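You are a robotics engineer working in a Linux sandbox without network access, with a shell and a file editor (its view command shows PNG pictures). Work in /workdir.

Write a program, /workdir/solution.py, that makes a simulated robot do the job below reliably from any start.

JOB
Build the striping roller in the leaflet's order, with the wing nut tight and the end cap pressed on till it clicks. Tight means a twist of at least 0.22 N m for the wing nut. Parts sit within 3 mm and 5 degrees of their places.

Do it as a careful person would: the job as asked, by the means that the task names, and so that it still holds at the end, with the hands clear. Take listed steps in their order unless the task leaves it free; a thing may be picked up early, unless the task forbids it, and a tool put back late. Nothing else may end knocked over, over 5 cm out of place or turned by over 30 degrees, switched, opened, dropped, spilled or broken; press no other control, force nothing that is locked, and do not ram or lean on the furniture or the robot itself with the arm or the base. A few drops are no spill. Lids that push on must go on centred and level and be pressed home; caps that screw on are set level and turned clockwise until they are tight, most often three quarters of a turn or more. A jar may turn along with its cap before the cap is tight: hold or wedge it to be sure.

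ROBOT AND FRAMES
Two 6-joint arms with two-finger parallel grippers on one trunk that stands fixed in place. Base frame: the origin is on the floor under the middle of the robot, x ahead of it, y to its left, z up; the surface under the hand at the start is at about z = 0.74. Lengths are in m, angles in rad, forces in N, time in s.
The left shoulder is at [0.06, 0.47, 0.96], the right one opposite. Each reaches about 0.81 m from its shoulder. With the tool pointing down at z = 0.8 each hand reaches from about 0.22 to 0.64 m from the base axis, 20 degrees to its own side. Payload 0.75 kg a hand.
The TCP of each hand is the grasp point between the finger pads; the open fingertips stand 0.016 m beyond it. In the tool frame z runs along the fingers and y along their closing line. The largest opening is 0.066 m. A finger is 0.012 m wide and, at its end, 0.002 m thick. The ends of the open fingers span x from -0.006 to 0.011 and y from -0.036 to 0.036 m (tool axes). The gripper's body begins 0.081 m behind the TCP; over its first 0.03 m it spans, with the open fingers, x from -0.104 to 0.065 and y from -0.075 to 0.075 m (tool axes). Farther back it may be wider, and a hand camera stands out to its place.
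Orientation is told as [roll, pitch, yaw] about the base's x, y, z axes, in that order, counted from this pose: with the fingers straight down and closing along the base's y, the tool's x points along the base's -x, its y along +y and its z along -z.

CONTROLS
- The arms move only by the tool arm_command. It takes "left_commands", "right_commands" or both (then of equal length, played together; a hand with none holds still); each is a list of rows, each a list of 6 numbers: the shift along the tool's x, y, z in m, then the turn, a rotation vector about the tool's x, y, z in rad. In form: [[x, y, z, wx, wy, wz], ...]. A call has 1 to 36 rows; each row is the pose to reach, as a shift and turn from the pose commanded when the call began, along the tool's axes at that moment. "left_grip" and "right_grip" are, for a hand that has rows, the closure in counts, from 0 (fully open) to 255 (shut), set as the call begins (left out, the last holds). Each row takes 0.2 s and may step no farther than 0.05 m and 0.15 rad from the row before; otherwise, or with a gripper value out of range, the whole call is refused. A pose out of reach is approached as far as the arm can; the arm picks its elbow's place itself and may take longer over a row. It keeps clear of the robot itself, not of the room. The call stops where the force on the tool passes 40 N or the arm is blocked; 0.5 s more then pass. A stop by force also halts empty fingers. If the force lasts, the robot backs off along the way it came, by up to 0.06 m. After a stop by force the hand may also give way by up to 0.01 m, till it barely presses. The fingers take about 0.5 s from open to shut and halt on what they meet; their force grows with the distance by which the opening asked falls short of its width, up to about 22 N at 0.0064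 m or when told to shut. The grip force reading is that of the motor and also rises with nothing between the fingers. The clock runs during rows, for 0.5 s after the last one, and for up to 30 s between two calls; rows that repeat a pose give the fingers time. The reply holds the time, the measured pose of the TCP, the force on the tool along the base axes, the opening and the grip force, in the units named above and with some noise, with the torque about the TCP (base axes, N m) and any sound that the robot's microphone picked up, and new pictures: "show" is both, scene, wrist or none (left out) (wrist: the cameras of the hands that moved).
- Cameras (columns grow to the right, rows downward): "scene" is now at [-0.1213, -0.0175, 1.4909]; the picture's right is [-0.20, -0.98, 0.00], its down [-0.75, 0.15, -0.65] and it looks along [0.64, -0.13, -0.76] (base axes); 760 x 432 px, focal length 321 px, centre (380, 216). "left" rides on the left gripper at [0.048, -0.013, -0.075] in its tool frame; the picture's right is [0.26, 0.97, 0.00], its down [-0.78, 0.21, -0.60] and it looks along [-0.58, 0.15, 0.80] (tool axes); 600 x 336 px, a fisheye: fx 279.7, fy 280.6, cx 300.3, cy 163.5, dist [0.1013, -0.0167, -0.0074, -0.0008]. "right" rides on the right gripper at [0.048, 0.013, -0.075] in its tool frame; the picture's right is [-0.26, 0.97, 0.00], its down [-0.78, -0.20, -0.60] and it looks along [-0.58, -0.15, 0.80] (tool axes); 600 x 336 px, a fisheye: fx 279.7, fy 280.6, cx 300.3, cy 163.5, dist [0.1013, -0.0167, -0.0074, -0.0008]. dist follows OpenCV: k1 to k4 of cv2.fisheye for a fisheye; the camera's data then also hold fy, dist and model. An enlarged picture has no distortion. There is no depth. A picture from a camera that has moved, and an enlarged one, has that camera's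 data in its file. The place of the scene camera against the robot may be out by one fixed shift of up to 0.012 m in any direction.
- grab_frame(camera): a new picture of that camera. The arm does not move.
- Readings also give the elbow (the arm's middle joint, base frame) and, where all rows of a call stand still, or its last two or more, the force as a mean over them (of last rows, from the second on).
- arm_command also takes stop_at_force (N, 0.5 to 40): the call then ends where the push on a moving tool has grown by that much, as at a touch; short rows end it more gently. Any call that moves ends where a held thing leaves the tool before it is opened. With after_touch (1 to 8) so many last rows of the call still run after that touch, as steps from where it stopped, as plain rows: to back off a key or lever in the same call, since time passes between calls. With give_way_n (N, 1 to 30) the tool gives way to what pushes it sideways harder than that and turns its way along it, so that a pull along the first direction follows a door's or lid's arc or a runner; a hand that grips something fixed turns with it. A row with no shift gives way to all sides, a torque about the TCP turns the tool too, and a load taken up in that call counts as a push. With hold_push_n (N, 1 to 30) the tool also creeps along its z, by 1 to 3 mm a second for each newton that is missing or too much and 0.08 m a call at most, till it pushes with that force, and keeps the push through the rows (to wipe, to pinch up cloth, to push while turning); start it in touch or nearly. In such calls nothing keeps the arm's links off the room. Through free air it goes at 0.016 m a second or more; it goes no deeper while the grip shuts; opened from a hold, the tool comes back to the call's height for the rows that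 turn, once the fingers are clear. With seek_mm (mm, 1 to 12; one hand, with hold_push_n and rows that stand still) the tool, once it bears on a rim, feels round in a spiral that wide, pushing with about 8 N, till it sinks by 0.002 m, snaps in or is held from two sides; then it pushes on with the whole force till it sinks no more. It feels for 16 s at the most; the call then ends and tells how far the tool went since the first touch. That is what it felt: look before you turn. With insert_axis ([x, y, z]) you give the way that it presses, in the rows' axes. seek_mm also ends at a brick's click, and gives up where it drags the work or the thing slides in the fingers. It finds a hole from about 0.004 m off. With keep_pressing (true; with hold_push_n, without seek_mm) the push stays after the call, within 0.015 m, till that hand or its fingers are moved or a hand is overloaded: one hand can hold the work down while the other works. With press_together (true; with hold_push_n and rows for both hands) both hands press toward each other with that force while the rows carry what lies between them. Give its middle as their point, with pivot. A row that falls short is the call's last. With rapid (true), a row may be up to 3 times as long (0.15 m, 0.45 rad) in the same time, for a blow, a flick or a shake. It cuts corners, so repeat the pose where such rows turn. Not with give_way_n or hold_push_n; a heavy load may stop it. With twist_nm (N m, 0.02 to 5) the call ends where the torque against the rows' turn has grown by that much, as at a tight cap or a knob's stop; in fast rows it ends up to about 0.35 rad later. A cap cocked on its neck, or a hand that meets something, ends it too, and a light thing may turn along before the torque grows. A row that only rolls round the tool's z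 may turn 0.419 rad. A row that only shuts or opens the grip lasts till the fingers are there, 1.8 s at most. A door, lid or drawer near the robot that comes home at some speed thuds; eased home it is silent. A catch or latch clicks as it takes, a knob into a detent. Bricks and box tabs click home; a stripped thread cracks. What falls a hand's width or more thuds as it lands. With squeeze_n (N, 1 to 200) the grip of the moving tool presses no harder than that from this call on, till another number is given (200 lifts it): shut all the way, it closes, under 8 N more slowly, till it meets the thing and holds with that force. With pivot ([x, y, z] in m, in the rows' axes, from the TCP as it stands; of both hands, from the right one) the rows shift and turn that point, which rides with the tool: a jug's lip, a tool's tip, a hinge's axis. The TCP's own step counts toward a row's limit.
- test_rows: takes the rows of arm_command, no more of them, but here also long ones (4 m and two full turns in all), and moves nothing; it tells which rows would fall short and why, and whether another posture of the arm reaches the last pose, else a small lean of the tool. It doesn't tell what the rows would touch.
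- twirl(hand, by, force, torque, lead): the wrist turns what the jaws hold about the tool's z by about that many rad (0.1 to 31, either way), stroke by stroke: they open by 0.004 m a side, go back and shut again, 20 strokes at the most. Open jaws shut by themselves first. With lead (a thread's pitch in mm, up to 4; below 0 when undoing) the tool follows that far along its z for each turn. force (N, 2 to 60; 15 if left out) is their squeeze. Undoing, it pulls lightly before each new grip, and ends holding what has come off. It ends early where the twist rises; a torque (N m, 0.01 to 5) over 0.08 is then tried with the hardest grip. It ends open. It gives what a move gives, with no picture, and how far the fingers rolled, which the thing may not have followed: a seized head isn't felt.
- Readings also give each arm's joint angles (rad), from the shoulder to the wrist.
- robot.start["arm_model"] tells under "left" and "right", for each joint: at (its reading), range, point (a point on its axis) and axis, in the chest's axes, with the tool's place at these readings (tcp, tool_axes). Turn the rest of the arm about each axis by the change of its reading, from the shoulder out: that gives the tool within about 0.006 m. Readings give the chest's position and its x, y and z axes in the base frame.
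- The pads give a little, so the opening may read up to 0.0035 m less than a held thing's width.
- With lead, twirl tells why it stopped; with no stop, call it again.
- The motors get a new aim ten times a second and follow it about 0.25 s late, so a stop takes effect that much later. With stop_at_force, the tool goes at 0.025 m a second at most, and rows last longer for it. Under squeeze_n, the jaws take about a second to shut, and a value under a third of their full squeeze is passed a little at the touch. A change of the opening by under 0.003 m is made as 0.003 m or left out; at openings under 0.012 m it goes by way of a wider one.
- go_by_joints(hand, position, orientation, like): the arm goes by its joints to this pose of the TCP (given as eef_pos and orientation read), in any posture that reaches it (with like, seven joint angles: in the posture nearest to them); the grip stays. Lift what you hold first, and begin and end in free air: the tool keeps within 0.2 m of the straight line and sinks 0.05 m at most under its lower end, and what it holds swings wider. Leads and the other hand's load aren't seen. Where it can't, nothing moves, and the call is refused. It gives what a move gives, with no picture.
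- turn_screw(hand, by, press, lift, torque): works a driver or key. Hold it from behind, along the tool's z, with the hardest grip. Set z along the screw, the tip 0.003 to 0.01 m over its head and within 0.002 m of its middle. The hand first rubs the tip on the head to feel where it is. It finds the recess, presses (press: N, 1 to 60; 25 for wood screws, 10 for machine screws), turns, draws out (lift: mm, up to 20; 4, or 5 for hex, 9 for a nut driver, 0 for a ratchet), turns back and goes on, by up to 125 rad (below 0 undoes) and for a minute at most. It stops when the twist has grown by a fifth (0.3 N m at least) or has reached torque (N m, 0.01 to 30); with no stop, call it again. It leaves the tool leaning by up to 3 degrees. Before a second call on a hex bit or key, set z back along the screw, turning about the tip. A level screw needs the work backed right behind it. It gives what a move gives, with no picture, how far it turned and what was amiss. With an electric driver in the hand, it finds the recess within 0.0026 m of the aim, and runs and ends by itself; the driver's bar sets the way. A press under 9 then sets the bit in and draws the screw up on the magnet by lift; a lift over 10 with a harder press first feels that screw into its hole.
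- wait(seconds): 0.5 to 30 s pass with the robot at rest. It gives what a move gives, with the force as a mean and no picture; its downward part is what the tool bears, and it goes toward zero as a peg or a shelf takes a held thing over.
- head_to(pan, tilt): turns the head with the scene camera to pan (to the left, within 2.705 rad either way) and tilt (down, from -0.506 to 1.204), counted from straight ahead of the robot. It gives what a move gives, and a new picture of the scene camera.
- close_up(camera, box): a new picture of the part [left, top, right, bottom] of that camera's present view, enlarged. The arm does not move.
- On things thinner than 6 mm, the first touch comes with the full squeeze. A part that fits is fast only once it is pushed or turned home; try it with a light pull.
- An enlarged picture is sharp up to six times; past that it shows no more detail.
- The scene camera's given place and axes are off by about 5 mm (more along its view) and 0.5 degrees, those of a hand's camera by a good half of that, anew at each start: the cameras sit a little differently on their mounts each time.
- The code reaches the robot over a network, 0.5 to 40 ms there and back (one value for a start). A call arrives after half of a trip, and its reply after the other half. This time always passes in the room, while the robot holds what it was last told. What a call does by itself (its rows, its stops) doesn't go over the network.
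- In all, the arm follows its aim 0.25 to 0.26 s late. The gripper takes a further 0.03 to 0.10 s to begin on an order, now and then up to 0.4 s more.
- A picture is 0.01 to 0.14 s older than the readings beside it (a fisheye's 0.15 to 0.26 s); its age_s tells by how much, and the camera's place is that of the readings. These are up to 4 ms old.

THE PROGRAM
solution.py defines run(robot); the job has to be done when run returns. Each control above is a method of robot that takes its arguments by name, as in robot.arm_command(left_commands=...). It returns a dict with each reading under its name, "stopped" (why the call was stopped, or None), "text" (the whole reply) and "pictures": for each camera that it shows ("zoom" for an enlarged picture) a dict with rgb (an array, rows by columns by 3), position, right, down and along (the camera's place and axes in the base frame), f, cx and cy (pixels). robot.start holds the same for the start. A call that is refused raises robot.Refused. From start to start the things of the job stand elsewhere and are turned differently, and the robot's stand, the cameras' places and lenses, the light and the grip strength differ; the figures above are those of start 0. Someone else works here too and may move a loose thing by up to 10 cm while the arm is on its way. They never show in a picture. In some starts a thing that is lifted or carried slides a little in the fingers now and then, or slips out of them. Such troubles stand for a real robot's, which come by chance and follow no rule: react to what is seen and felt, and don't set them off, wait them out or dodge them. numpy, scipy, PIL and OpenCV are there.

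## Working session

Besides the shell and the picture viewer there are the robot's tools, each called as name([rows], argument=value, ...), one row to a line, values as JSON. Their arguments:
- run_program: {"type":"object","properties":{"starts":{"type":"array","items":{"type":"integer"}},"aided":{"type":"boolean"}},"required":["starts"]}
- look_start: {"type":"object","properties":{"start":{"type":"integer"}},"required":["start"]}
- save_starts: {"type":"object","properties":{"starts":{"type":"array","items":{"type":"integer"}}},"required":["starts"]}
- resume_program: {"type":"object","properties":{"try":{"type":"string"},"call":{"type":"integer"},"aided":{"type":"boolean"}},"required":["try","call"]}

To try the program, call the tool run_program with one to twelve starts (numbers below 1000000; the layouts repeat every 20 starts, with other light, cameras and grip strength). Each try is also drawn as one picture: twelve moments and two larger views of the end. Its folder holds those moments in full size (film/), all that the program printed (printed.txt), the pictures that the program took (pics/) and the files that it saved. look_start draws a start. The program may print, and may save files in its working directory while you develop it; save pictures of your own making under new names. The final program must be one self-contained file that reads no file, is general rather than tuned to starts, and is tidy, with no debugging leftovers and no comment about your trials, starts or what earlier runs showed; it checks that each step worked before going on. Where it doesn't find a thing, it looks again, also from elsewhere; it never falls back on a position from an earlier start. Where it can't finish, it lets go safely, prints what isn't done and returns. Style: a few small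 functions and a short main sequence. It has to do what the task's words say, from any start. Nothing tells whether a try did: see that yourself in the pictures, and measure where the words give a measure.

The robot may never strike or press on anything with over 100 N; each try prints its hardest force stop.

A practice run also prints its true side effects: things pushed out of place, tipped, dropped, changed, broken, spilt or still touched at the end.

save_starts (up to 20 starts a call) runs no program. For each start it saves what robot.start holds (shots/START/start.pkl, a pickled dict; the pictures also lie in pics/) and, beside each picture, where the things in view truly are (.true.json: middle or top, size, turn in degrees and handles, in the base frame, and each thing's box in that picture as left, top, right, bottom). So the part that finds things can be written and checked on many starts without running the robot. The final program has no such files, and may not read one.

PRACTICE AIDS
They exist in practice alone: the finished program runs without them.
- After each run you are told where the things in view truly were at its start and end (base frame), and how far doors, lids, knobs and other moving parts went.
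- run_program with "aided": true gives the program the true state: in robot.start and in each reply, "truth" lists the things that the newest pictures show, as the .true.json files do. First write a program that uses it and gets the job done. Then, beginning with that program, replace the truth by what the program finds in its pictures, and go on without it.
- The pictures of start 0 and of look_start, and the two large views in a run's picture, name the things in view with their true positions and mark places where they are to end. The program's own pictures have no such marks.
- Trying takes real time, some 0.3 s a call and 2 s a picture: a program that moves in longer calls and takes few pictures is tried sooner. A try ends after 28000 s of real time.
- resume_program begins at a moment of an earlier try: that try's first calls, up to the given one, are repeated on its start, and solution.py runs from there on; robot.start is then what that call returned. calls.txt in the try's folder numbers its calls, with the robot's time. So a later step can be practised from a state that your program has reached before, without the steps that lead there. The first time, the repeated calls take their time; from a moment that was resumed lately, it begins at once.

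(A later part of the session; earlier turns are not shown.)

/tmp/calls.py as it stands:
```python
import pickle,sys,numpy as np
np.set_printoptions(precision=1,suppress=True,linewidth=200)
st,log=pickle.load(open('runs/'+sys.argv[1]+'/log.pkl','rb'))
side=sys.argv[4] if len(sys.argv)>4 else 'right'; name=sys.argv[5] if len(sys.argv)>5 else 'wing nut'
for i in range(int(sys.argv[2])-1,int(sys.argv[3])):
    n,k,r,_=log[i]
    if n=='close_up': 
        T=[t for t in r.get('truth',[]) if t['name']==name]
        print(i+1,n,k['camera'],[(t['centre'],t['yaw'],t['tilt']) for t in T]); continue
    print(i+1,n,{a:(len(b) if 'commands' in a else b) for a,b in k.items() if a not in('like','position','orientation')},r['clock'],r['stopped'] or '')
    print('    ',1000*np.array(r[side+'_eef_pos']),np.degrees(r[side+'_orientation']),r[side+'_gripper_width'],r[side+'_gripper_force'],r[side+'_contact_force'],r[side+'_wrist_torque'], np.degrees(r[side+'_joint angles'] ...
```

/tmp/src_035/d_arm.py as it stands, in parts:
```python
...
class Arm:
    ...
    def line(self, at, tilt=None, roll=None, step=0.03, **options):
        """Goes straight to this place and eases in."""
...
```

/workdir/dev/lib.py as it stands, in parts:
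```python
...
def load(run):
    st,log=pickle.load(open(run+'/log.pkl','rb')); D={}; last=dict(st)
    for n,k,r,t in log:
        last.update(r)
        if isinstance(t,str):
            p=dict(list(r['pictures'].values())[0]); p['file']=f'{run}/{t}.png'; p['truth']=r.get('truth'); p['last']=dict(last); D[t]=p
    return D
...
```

```bash
cd /workdir; awk '/POINT tighten/,/POINT end cap/' runs/038_start29/log.txt | tail -52 | cut -c1-230; python3 /tmp/calls.py 038_start29 1604 1612; tail -5 runs/038_start29/calls.txt; cat runs/038_start29/printed.txt
```

```text
  #1575 t2111 sweep f1255 [] 1 -> -0 0.0659 [0.4, -0.7, 3.0] [-0.06, 0.14, -0.02]
  #1576 t2111 see_nut f1255 [0.61, 0.59, 0.65, 0.54] [0.1, -1.1, -0.5] tip [-1.3, 2.2, 4.4] wings 83 gap -0.4 ([0.604, -0.039, 0.908], 0, -56.0)
   >> 1577 stopped in row 12 (right hand): the held thing left the tool; the commanded pose is now the measured one ['stopped in row 12 (right hand): the held thing left the tool; the commanded pose is now the measured one'] [0.8,
  #1577 t2116 sweep HITCH stopped in row 12 (right hand): the held thing left the tool; the commanded pose is now the measured one fits 1259 []
  #1581 t2121 sweep f1259 [] 0 -> -2 0.0659 [1.8, 1.3, 2.7] [-0.05, 0.18, -0.03]
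  #1583 t2121 see_nut f1259 [0.28, 0.48, 0.53, 0.35, 0.4, 0.42, 0.38, 0.56] [0.6, -0.4, -0.1] tip [-2.4, 1.6, 3.4] wings -67 gap -0.6 ([0.604, -0.038, 0.908], 0, -28.0)
  #1584 t2123 sweep f1269 [] -2 -> 28 0.0659 [-11.9, -4.8, 0.2] [-0.03, -0.15, -0.07]
  #1585 t2123 see_nut f1269 [0.54, 0.66, 0.65, 0.53] [1.1, 0.9, 1.0] tip [-2.1, -6.0, 1.8] wings -62 gap -0.5 ([0.604, -0.038, 0.908], 0, -28.0)
  #1586 t2127 sweep f1273 [] 28 -> -42 0.0158 [-10.2, -11.5, -0.1] [0.06, 0.13, 0.08]
  #1587 t2132 sweep f1273 [] -42 -> 42 0.0656 [-15.8, -7.1, 0.2] [0.08, -0.07, -0.11]
  #1588 t2132 see_nut f1273 [0.52, 0.65, 0.61, 0.49] [0.4, 1.5, 0.2] tip [-1.5, -5.1, 4.2] wings -63 gap -0.6 ([0.605, -0.039, 0.908], 0, -27.0)
  #1589 t2134 sweep f1277 [] 42 -> 32 0.0656 [15.4, 7.9, -2.2] [-0.09, 0.09, 0.14]
  #1590 t2134 see_nut f1277 [0.57, 0.62, 0.62, 0.49] [-0.1, -1.6, -2.3] tip [0.2, 3.2, 7.5] wings -63 gap -0.3 ([0.605, -0.039, 0.908], 0, -27.0)
   >> 1591 stopped in row 15 (right hand): the held thing left the tool; the commanded pose is now the measured one ['stopped in row 15 (right hand): the held thing left the tool; the commanded pose is now the measured one'] [-6.7
  #1591 t2138 sweep HITCH stopped in row 15 (right hand): the held thing left the tool; the commanded pose is now the measured one fits 1281 []
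  #1595 t2144 sweep f1281 [] 0 -> 32 0.0658 [-12.6, -6.6, -0.5] [-0.05, -0.12, -0.1]
  #1596 t2144 see_nut f1281 [0.57, 0.63, 0.49, 0.52] [0.2, -0.1, 1.5] tip [-0.8, -3.5, 0.6] wings -60 gap -0.5 ([0.604, -0.039, 0.908], 0, -26.0)
  #1597 t2146 sweep f1285 [] 32 -> 35 0.0658 [-12.8, -5.4, 0.5] [0.01, -0.07, -0.09]
  #1598 t2146 see_nut f1285 [0.58, 0.61, 0.62, 0.49] [-0.2, -1.3, 0.1] tip [-0.6, -2.6, 4.4] wings -62 gap -0.5 ([0.604, -0.039, 0.908], 0, -26.0)
  #1599 t2150 sweep f1289 [] 35 -> -42 0.0166 [-0.8, 0.0, 2.4] [-0.13, 0.02, -0.24]
  #1600 t2154 sweep f1289 [] -42 -> 42 0.0659 [-14.9, -6.9, -0.3] [-0.02, -0.15, -0.12]
  #1601 t2154 see_nut f1289 [0.5, 0.65, 0.62, 0.5] [-1.0, 1.2, 0.0] tip [0.5, -5.2, 2.9] wings -66 gap -0.4 ([0.604, -0.039, 0.908], 0, -29.0)
  #1602 t2156 sweep f1293 [] 42 -> 29 0.0659 [13.6, 7.9, -2.0] [0.03, 0.09, 0.13]
  #1603 t2156 see_nut f1293 [0.55, 0.61, 0.62, 0.51] [-0.7, -1.5, -1.5] tip [0.9, 4.9, 7.5] wings -63 gap -0.5 ([0.604, -0.039, 0.908], 0, -29.0)
  #1604 t2159 sweep f1297 [] 29 -> -42 0.0158 [-10.4, -12.6, 1.2] [0.02, -0.14, 0.06]
  #1605 t2165 sweep f1297 [] -42 -> 42 0.0659 [-12.3, -5.6, -0.3] [0.07, -0.07, -0.06]
  #1606 t2165 see_nut f1297 [0.51, 0.62, 0.63, 0.53] [0.3, 1.1, 1.0] tip [1.1, -4.2, 1.5] wings -56 gap -0.7 ([0.604, -0.039, 0.908], 0, -27.0)
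  #1607 t2170 sweep f1301 [] 42 -> -42 0.0253 [-9.7, -12.9, -1.0] [0.21, -0.15, 0.26]
  #1608 t2175 sweep f1301 [] -42 -> 42 0.0659 [-14.4, -7.2, -0.6] [0.04, -0.08, -0.06]
  #1609 t2175 see_nut f1301 [0.34, 0.46, 0.65, 0.54] [0.2, 0.2, 0.3] tip [-0.4, -4.7, 3.5] wings 14 gap -0.7 ([0.605, -0.039, 0.908], 0, -127.0)
  #1610 t2176 sweep f1305 [] 42 -> 29 0.0659 [15.1, 7.6, -1.5] [-0.09, 0.08, 0.11]
  #1611 t2176 see_nut f1305 [0.3, 0.5, 0.57, 0.55] [0.0, -1.8, -1.1] tip [1.9, 3.8, 6.8] wings 14 gap -0.6 ([0.605, -0.039, 0.908], 0, -127.0)
  #1612 t2181 sweep f1309 [] 29 -> -42 0.0067 [-8.1, -10.2, 3.7] [0.04, -0.02, 0.18]
  #1613 t2185 sweep f1309 [] -42 -> 38 0.0659 [-13.0, -6.4, 0.5] [0.0, -0.11, -0.11]
  #1614 t2185 see_nut f1309 [0.32, 0.32, 0.63, 0.57] [0.2, 0.6, 1.7] tip [-0.4, -3.3, 0.4] wings 15 gap -0.6 ([0.605, -0.039, 0.908], 0, -127.0)
  #1615 t2186 sweep f1313 [] 38 -> 30 0.0659 [14.7, 7.5, -2.3] [-0.05, 0.09, 0.15]
  #1616 t2186 see_nut f1313 [0.35, 0.5, 0.58, 0.54] [-0.3, -1.3, -1.2] tip [-0.6, 3.0, 7.0] wings 15 gap -0.6 ([0.605, -0.039, 0.908], 0, -127.0)
  #1617 t2191 sweep f1317 [] 30 -> -42 0.0067 [-7.6, -10.2, 4.4] [0.07, -0.05, 0.18]
  #1618 t2195 sweep f1317 [] -42 -> 38 0.0659 [-13.9, -6.6, 0.2] [0.08, -0.06, -0.11]
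  #1619 t2195 see_nut f1317 [0.27, 0.46, 0.64, 0.56] [-0.3, 1.6, 1.2] tip [-0.2, -5.3, 1.4] wings 15 gap -0.6 ([0.604, -0.039, 0.908], 0, -127.0)
  #1620 t2196 sweep f1321 [] 38 -> 30 0.0659 [14.6, 8.3, -2.4] [0.03, 0.11, 0.1]
  #1621 t2196 see_nut f1321 [0.39, 0.48, 0.58, 0.54] [0.1, -0.2, -1.8] tip [0.0, 2.6, 6.8] wings 14 gap -0.6 ([0.604, -0.039, 0.908], 0, -127.0)
  #1622 t2201 sweep f1325 [] 30 -> -42 0.0067 [-8.0, -10.9, 4.7] [0.06, 0.01, 0.19]
  #1623 t2206 sweep f1325 [] -42 -> 38 0.0659 [-13.6, -6.2, 0.9] [-0.07, -0.11, -0.12]
  #1624 t2206 see_nut f1325 [0.27, 0.29, 0.65, 0.56] [0.3, 0.2, 1.3] tip [0.6, -3.3, 0.3] wings 15 gap -0.6 ([0.605, -0.039, 0.908], 0, -127.0)
  #1625 t2208 sweep f1329 [] 38 -> 30 0.0659 [15.9, 8.2, -1.5] [-0.01, 0.11, 0.11]
  #1626 t2208 see_nut f1329 [0.32, 0.47, 0.61, 0.55] [-0.1, -1.1, -1.1] tip [0.6, 1.9, 7.8] wings 15 gap -0.6 ([0.605, -0.039, 0.908], 0, -127.0)
  #1627 t2209 sweep f1333 [] 30 -> 30 0.0659 [14.1, 7.8, -1.3] [-0.12, 0.08, 0.08]
  #1628 t2209 see_nut f1333 [0.44, 0.34, 0.61, 0.55] [0.3, -1.3, -0.1] tip [-1.3, -2.0, 3.2] wings 14 gap -0.6 ([0.605, -0.039, 0.908], 0, -127.0)
  #1632 t2216 recover f1337 [] right
ENOUGH
POINT end cap #1632 t2216
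1604 arm_command {'twist_nm': 0.75, 'right_grip': 255, 'right_commands': 14} 2159.3 
     [600.7 -43.1 915.1] [  1.9 -50.9  -5.9] 0.0158 31.8 [-10.4, -12.6, 1.2] [0.02, -0.14, 0.06] [ 48.5  57.1   0.   39.1 -46.7  57.   70.3]
1605 arm_command {'right_grip': 0, 'right_commands': 17} 2164.7 
     [611.3 -52.  923.4] [  3.4 -53.4  77. ] 0.0659 0.1 [-12.3, -5.6, -0.3] [0.07, -0.07, -0.06] [ 26.2  59.1   0.   34.9  49.5  60.  -68.3]
1606 close_up right [([0.604, -0.039, 0.908], -27.0, 0)]
1607 arm_command {'twist_nm': 0.75, 'right_grip': 255, 'right_commands': 17} 2169.5 
     [598.3 -41.5 912.9] [  2.  -50.6  -5.8] 0.0253 31.9 [-9.7, -12.9, -1.0] [0.21, -0.15, 0.26] [ 48.7  57.    0.   39.5 -46.4  56.9  70.4]
1608 arm_command {'right_grip': 0, 'right_commands': 17} 2174.7 
     [610.7 -53.9 925.7] [  3.3 -53.5  77.2] 0.0659 0.1 [-14.4, -7.2, -0.6] [0.04, -0.08, -0.06] [ 26.1  58.5   0.   35.7  49.8  60.  -68.8]
1609 close_up right [([0.605, -0.039, 0.908], -127.0, 0)]
1610 arm_command {'right_grip': 0, 'right_commands': 4} 2176.2 
     [606.4 -47.7 926.4] [  3.3 -53.4  65.1] 0.0659 0.1 [15.1, 7.6, -1.5] [-0.09, 0.08, 0.11] [ 29.1  49.6   0.   52.7  48.9  43.4 -64.1]
1611 close_up right [([0.605, -0.039, 0.908], -127.0, 0)]
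1612 arm_command {'twist_nm': 0.75, 'right_grip': 255, 'right_commands': 14} 2180.6 
     [603.1 -42.5 922.9] [  1.5 -51.8  -5. ] 0.0067 32.0 [-8.1, -10.2, 3.7] [0.04, -0.02, 0.18] [ 48.5  56.8   0.   38.6 -47.1  57.   69.4]
1736 2333.6 s arm_command
1737 2334.9 s arm_command
1738 2336.0 s arm_command
1739 2337.0 s go_by_joints
1740 2340.1 s arm_command
Not done: end cap; the end cap did not click.
```

```bash
cd /workdir; for r in runs/03[258]_*; do awk '/POINT tighten/,/POINT end cap/' $r/log.txt | grep -o "heard[^']*" | sort | uniq -c | sed "s|^|$r |"; done; cat runs/0*/log.txt | grep -o "heard[^']*" | sed 's/[0-9.]\+/N/g' | sort | uniq -c; python3 - <<'E'
import pickle
st,log=pickle.load(open('/workdir/runs/038_start29/log.pkl','rb'))
print(log[1606][2]['text'])
print(log[1606][2].keys())
E
```

```text
     13 heard: snap
     52 heard: thud
clock: 2169.5
left_eef_pos: [0.4141, 0.4397, 0.9991]
left_orientation: [0.0, -0.786, -0.08]
left_contact_force: [0.6, -0.2, -0.1]
left_wrist_torque: [-0.01, 0.02, 0.0]
left_gripper_width: 0.0658
left_gripper_force: 0.1
left_joint angles: [0.091, -0.398, 0.0, 2.377, -0.023, 0.377, 0.028]
left_elbow: [-0.0009, 0.476, 1.2598]
right_eef_pos: [0.5983, -0.0415, 0.9129]
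right_orientation: [0.035, -0.883, -0.101]
right_contact_force: [-9.7, -12.9, -1.0]
right_wrist_torque: [0.21, -0.15, 0.26]
right_gripper_width: 0.0253
right_gripper_force: 31.9
right_joint angles: [0.85, 0.995, 0.0, 0.689, -0.81, 0.993, 1.229]
right_elbow: [0.2479, -0.2569, 1.074]
right joints allow a turn about the tool's z of: [1.745, -4.189]
chest position: [-0.0, 0.0001, 0.9602]
chest axes: [[1.0, 0.0, 0.0], [0.0, 1.0, 0.0], [0.0, 0.0, 1.0]]
head pan, tilt: [0.002, 0.799]
dict_keys(['stopped', 'text', 'clock', 'left_eef_pos', 'left_orientation', 'left_contact_force', 'left_wrist_torque', 'left_gripper_width', 'left_gripper_force', 'left_joint angles', 'left_elbow', 'right_eef_pos', 'right_orientation', 'right_contact_force', 'right_wrist_torque', 'right_gripper_width', 'right_gripper_force', 'right_joint angles', 'right_elbow', "right joints allow a turn about the tool's z of", 'chest position', 'chest axes', 'head pan, tilt', 'truth', 'pictures'])
```

```bash
cd /workdir; python3 - <<'E'
import pickle,glob,collections,json
for f in sorted(glob.glob('shots/*/pics/*scene*.true.json'))[:20]:
    T=json.load(open(f)); T=T if isinstance(T,list) else T.get('things',T)
    print(f.split('/')[1],dict(collections.Counter(t['name'] for t in T)))
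E
grep -n -B3 -A6 "meet the robot" runs/038_start19/log.txt | cut -c1-250 | head -60; cat /tmp/s1.py /tmp/s2.py /tmp/d1.py
```

```text
0 {'end disc': 2, 'narrow foam ring': 4, 'short spacer': 2, 'long spacer': 2, 'wide foam ring': 1, 'wing nut': 1, 'end cap': 1, 'roller frame': 1, 'roller parts board': 1}
1 {'end disc': 2, 'narrow foam ring': 4, 'short spacer': 2, 'long spacer': 2, 'wide foam ring': 1, 'wing nut': 1, 'end cap': 1, 'roller frame': 1, 'roller parts board': 1}
10 {'end disc': 2, 'narrow foam ring': 4, 'short spacer': 2, 'long spacer': 2, 'wide foam ring': 1, 'wing nut': 1, 'end cap': 1, 'roller frame': 1, 'roller parts board': 1}
11 {'end disc': 2, 'narrow foam ring': 4, 'short spacer': 2, 'long spacer': 2, 'wide foam ring': 1, 'wing nut': 1, 'roller frame': 1, 'roller parts board': 1}
12 {'end disc': 2, 'narrow foam ring': 4, 'short spacer': 2, 'long spacer': 2, 'wide foam ring': 1, 'wing nut': 1, 'end cap': 1, 'roller frame': 1, 'roller parts board': 1}
13 {'end disc': 2, 'narrow foam ring': 4, 'short spacer': 2, 'long spacer': 2, 'wide foam ring': 1, 'wing nut': 1, 'end cap': 1, 'roller frame': 1, 'roller parts board': 1}
14 {'end disc': 2, 'narrow foam ring': 4, 'short spacer': 2, 'long spacer': 2, 'wide foam ring': 1, 'wing nut': 1, 'end cap': 1, 'roller frame': 1, 'roller parts board': 1}
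15 {'end disc': 2, 'narrow foam ring': 4, 'short spacer': 2, 'long spacer': 2, 'wide foam ring': 1, 'wing nut': 1, 'end cap': 1, 'roller frame': 1, 'roller parts board': 1}
16 {'end disc': 2, 'narrow foam ring': 4, 'short spacer': 2, 'long spacer': 2, 'wide foam ring': 1, 'wing nut': 1, 'end cap': 1, 'roller frame': 1, 'roller parts board': 1}
17 {'end disc': 2, 'narrow foam ring': 4, 'short spacer': 2, 'long spacer': 2, 'wide foam ring': 1, 'wing nut': 1, 'end cap': 1, 'roller frame': 1, 'roller parts board': 1}
18 {'end disc': 2, 'narrow foam ring': 4, 'short spacer': 2, 'long spacer': 2, 'wide foam ring': 1, 'wing nut': 1, 'end cap': 1, 'roller frame': 1, 'roller parts board': 1}
19 {'end disc': 2, 'narrow foam ring': 4, 'short spacer': 2, 'long spacer': 2, 'wide foam ring': 1, 'wing nut': 1, 'end cap': 1, 'roller frame': 1, 'roller parts board': 1}
2 {'end disc': 2, 'narrow foam ring': 4, 'short spacer': 2, 'long spacer': 2, 'wide foam ring': 1, 'wing nut': 1, 'end cap': 1, 'roller frame': 1, 'roller parts board': 1}
20 {'end disc': 2, 'narrow foam ring': 4, 'short spacer': 2, 'long spacer': 2, 'wide foam ring': 1, 'wing nut': 1, 'end cap': 1, 'roller frame': 1, 'roller parts board': 1}
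21 {'end disc': 2, 'narrow foam ring': 4, 'short spacer': 2, 'long spacer': 2, 'wide foam ring': 1, 'wing nut': 1, 'end cap': 1, 'roller frame': 1, 'roller parts board': 1}
22 {'end disc': 2, 'narrow foam ring': 4, 'short spacer': 2, 'long spacer': 2, 'wide foam ring': 1, 'wing nut': 1, 'end cap': 1, 'roller frame': 1, 'roller parts board': 1}
23 {'end disc': 2, 'narrow foam ring': 4, 'short spacer': 2, 'long spacer': 2, 'wide foam ring': 1, 'wing nut': 1, 'end cap': 1, 'roller frame': 1, 'roller parts board': 1}
24 {'end disc': 2, 'narrow foam ring': 4, 'short spacer': 2, 'long spacer': 2, 'wide foam ring': 1, 'wing nut': 1, 'end cap': 1, 'roller frame': 1, 'roller parts board': 1}
25 {'end disc': 2, 'narrow foam ring': 4, 'short spacer': 2, 'long spacer': 2, 'wide foam ring': 1, 'wing nut': 1, 'end cap': 1, 'roller frame': 1, 'roller parts board': 1}
26 {'end disc': 2, 'narrow foam ring': 4, 'short spacer': 2, 'long spacer': 2, 'wide foam ring': 1, 'wing nut': 1, 'end cap': 1, 'roller frame': 1, 'roller parts board': 1}
79-POINT long spacer #338 t418
80-  #341 t425 choose f113 [] long spacer right [ 0.2837 -0.0732] 0.83 room 11.0 10
81-  #344 t430 first_look f113 [0.64] [-10.3, 12.3, -2.2] [-0.0283  0.0118  0.9995]
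82:   >> 349 None ["right hand out of reach, approached as far as the arm can: row 1 (row 1: the arm would meet the robot's body; short by 0.009 m and 0.0 rad)"] [-1.4, -2.8, 3.5] [-0.18, 0.07, 0.06]
83-  #349 t435 pick HITCH a move fell short fits 113 [0.64, 0.8, 0.75]
84-  #350 t436 recover f116 [] left
85-  #355 t445 recover f116 [] right
86-  #356 t445 choose f116 [] long spacer right [ 0.2837 -0.0732] 0.83 room 11.0 10
87-  #359 t450 first_look f116 [0.69] [-10.0, 13.8, -3.2] [-0.0264  0.0015  0.9997]
88:   >> 364 None ["right hand out of reach, approached as far as the arm can: row 1 (row 1: the arm would meet the robot's body; short by 0.009 m and 0.0 rad)"] [-2.6, -3.0, 3.3] [-0.18, 0.06, -0.04]
89-  #364 t455 pick HITCH a move fell short fits 116 [0.69, 0.79, 0.76]
90-  #365 t456 recover f119 [] left
91-  #370 t465 recover f119 [] right
92-  #371 t465 choose f119 [] long spacer right [ 0.2837 -0.0732] 0.83 room 11.0 10
93-  #374 t470 first_look f119 [0.65] [-9.2, 12.2, -3.1] [-0.0309  0.0094  0.9995]
94:   >> 379 None ["right hand out of reach, approached as far as the arm can: row 1 (row 1: the arm would meet the robot's body; short by 0.009 m and 0.0 rad)"] [-0.4, -3.2, 3.4] [-0.17, 0.09, 0.06]
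95-  #379 t475 pick HITCH a move fell short fits 119 [0.65, 0.8, 0.76]
96-  #380 t476 recover f122 [] left
97-  #385 t485 recover f122 [] right
98-  #386 t485 choose f122 [] long spacer right [ 0.2837 -0.0732] 0.83 room 11.0 10
99-  #389 t490 first_look f122 [0.67] [-10.0, 14.0, -3.4] [-0.029   0.0025  0.9996]
100:   >> 394 None ["right hand out of reach, approached as far as the arm can: row 1 (row 1: the arm would meet the robot's body; short by 0.01 m and 0.0 rad)"] [-1.9, -3.5, 3.2] [-0.16, 0.06, -0.06]
101-  #394 t495 pick HITCH a move fell short fits 122 [0.67, 0.8, 0.77]
102-  #395 t496 recover f125 [] left
103-  #400 t505 recover f125 [] right
104-  #401 t505 choose f125 [] long spacer right [ 0.2837 -0.0732] 0.82 room 11.0 10
105-  #404 t510 first_look f125 [0.65] [-10.0, 12.9, -2.4] [-0.0297  0.0072  0.9995]
106:   >> 409 None ["right hand out of reach, approached as far as the arm can: row 1 (row 1: the arm would meet the robot's body; short by 0.008 m and 0.0 rad)"] [-0.4, -2.4, 3.3] [-0.16, 0.06, 0.08]
107-  #409 t515 pick HITCH a move fell short fits 125 [0.65, 0.8, 0.76]
108-  #410 t516 recover f128 [] left
109-  #415 t525 recover f128 [] right
110-  #416 t525 choose f128 [] long spacer right [ 0.2837 -0.0732] 0.83 room 11.0 10
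111-  #419 t530 first_look f128 [0.67] [-10.4, 14.1, -3.5] [-0.0283  0.0012  0.9996]
112:   >> 424 None ["right hand out of reach, approached as far as the arm can: row 1 (row 1: the arm would meet the robot's body; short by 0.007 m and 0.0 rad)"] [-1.5, -3.4, 3.9] [-0.23, 0.06, 0.03]
113-  #424 t535 pick HITCH a move fell short fits 128 [0.67, 0.8, 0.78]
114-  #425 t536 recover f131 [] left
115-  #430 t545 recover f131 [] right
116-  #431 t545 choose f131 [] long spacer right [ 0.2837 -0.0732] 0.82 room 11.0 10
117-  #434 t550 first_look f131 [0.65] [-10.8, 12.4, -2.6] [-0.0286  0.0113  0.9995]
118:   >> 439 None ["right hand out of reach, approached as far as the arm can: row 1 (row 1: the arm would meet the robot's body; short by 0.008 m and 0.0 rad)"] [-1.2, -3.6, 4.1] [-0.2, 0.05, 0.05]
119-  #439 t554 pick HITCH a move fell short fits 131 [0.65, 0.8, 0.76]
120-  #440 t556 recover f134 [] left
121-  #445 t564 recover f134 [] right
122-  #446 t564 choose f134 [] long spacer right [ 0.2837 -0.0732] 0.82 room 11.0 10
123-  #449 t570 first_look f134 [0.68] [-9.5, 14.2, -3.2] [-0.0272  0.0007  0.9996]
124:   >> 454 None ["right hand out of reach, approached as far as the arm can: row 1 (row 1: the arm would meet the robot's body; short by 0.009 m and 0.0 rad)"] [-2.2, -2.8, 4.0] [-0.18, 0.09, 0.0]
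125-  #454 t574 pick HITCH a move fell short fits 134 [0.68, 0.8, 0.76]
126-  #455 t576 recover f137 [] left
127-  #460 t584 recover f137 [] right
128-  #461 t586 recover f137 [] left
129-  #462 t587 recover f137 [] right
import sys; sys.path.insert(0,'/workdir/dev')
from fv import *
from multiprocessing import Pool
G=load_lib(); globals().update(G)
def one(run):
    st,log=logs(run); I=index(run); out=[]; frame=None
    ns=[n for n in I if log[n-1][0]=='close_up' and log[n-1][1]['camera']=='scene']
    frame=find_frame(View(picture(run,ns[0]))); last=None
    for n in ns:
        T=[t for t in log[n-1][2]['truth'] if t['name']=='wing nut' and t['centre'][2]<0.77]
        if not T: continue
        key=(tuple(T[0]['centre']),tuple(np.round(I[n]['along'],1)))
        if key==last: continue
        last=key; p=picture(run,n); th=find_parts(View(p),frame); c=np.array(T[0]['centre'])
        near=[t for t in th if np.linalg.norm((t.at-c)[:2])<0.03]
        s=max([t.score for t in near if t.name=='wing nut']+[0]); b=max(near,key=lambda t:t.score) if near else None
        out.append((s,tile(p,c+np.array([[.02,.02,0],[-.02,-.02,0],[.02,-.02,0],[-.02,.02,0]]),'%s %.2f %s'%(run.split('start')[1],s,b.name[:5] if b else ''),116,1.2,False)))
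    return out
if __name__=='__main__':
    R=sum(Pool(6).map(one,sorted(glob.glob('runs/03[58]_*'))),[]); R.sort(key=lambda r:r[0]); print(len(R)); sheet([r[1] for r in R][:72],12)
import sys; sys.path.insert(0,'/workdir/dev')
from fv import *
G=load_lib(); globals().update(G)
import os
if not os.path.exists('/tmp/nutplans.pkl'):
    D=[]
    for run in sorted(glob.glob('runs/03[58]_*')):
        st,log=logs(run); I=index(run); seen=set()
        for n in [n for n in I if log[n-1][0]=='close_up' and log[n-1][1]['camera']=='scene']:
            T=[t for t in log[n-1][2]['truth'] if t['name']=='wing nut' and t['centre'][2]<0.77]
            if not T: continue
            key=(tuple(np.round(T[0]['centre'],2)),tuple(np.round(I[n]['along'],1)))
            if key in seen: continue
            seen.add(key); v=View(picture(run,n)); plan,ground,board=plan_of(v); plan-=ground
            un=cv2.GaussianBlur(np.linalg.norm(plan,axis=2),(0,0),5); c=np.array(T[0]['centre'][:2])
            m=un*(np.linalg.norm(PLAN-c,axis=2)<0.035); cell=np.array(np.unravel_index(m.argmax(),m.shape))
            D.append((run.split('start')[1],plan,cell,slant_at(v,PLAN[tuple(cell)]),m.max(),board[tuple(cell)]))
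    pickle.dump(D,open('/tmp/nutplans.pkl','wb'))
D=pickle.load(open('/tmp/nutplans.pkl','rb'))
print([(d[0],round(float(d[4]),2),bool(d[5])) for d in D])
def sprites(slant,side,topc,wingc):
    top=0.0052*slant; ws=[0.017*np.array([np.cos(a),np.sin(a)]) for a in np.radians(np.arange(0,180,20))]
    return [sprite([(top-w,top+w,0.004,np.array(wingc)),(-top,top,0.009,np.array(side)),(top,top,0.009,np.array(topc)),(top,top,0.0042,HOLE)]) for w in ws]
c=np.array(PARTS['wing nut'].colour)
for lab,V in dict(now=[(c-.25,c,c)],white=[(c-.25,WHITE,c)],mid=[(c-.25,c+.25,c)],both=[(c-.25,c,c),(c-.25,WHITE,c)],mid2=[(c-.35,c+.3,c-.1)],mid3=[(c-.25,c+.35,c)]).items():
    S=np.array([best_match(d[1],d[2],sum((sprites(d[3],*v) for v in V),[]))[0] for d in D]); print(lab,np.sort(S)[:8].round(2),np.median(S).round(2))
import sys; sys.path.insert(0,'/workdir/dev')
from fv import *
globals().update(load_lib()); np.set_printoptions(precision=3,suppress=True,linewidth=200)
run='runs/038_start21'; F=pickle.load(open(run+'/fits.pkl','rb'))
for i in (55,79):
    view=View(picture(run,F[i][0])); axle=Fit(*F[i-1][2]); part=PARTS['narrow ring']
    up=axle.axes[:,2]; side=unit(np.cross(up,axle.at-view.eye))
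    print(view.sharp.shape,view.focal,np.linalg.norm(axle.at-view.eye))
    for dz in (0,0.005):
      places=np.array([axle.at-d*up+a*side for a in np.arange(-0.005,0.0051,0.001) for d in np.arange(0,0.163+2*dz,0.001)])
      for f in view.search(part.shape,places,[axle.axes]):
        r=view.refine(part.shape,f,STIFF); print(round(f.score,2),1000*(axle.at-f.at)@up,1000*(f.at-axle.at)@side,'->',round(r.score,2),1000*(r.at-axle.at)@np.c_[side,np.cross(up,side),up])
      print()
    f=Fit(*F[i][2]); r=view.locate(part.shape,f.at,f.axes,0.008,0.012,stiffness=STIFF); print('free',r.score,1000*(r.at-axle.at)@np.c_[side,np.cross(up,side),up])
```

```bash
cd /workdir; python3 - <<'E'
import glob,json,numpy as np,cv2
im=np.full((900,1100,3),255,np.uint8)
def P(x,y): return int(550-y*1500),int(1150-x*1500)
for s in range(20):
    f=glob.glob('shots/%d/pics/*scene*.true.json'%s)[0]; T=json.load(open(f)); T=T if isinstance(T,list) else T.get('things',T)
    for t in T:
        c=t['centre']
        if t['name']=='roller frame':
            a=np.radians(t['yaw']); d=np.array([np.cos(a),np.sin(a)])*0.099; cv2.line(im,P(*(c[:2]-d)),P(*(c[:2]+d)),(0,150,0),30)
        elif t['name']=='roller parts board':
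            a=np.radians(t['yaw']); R=np.array([[np.cos(a),-np.sin(a)],[np.sin(a),np.cos(a)]])
            cv2.polylines(im,[np.array([P(*(c[:2]+R@(np.array(t['size'][:2])/2*k))) for k in([1,1],[1,-1],[-1,-1],[-1,1])])],True,(0,0,0))
        else:
            col=(0,0,255) if t['name']=='wing nut' else (255,0,0) if t['name']=='end cap' else (128,128,128)
            cv2.circle(im,P(*c[:2]),4 if col[1] else 8,col,-1 if col[1] else 2)
for sy in(.47,-.47):
    for r in(.48,.575,.69): cv2.circle(im,P(.06,sy),int(r*1500),(200,0,200) if sy>0 else (0,160,255),1)
cv2.imwrite('/tmp/plan.png',im)
E
```

```text
(no output)
```

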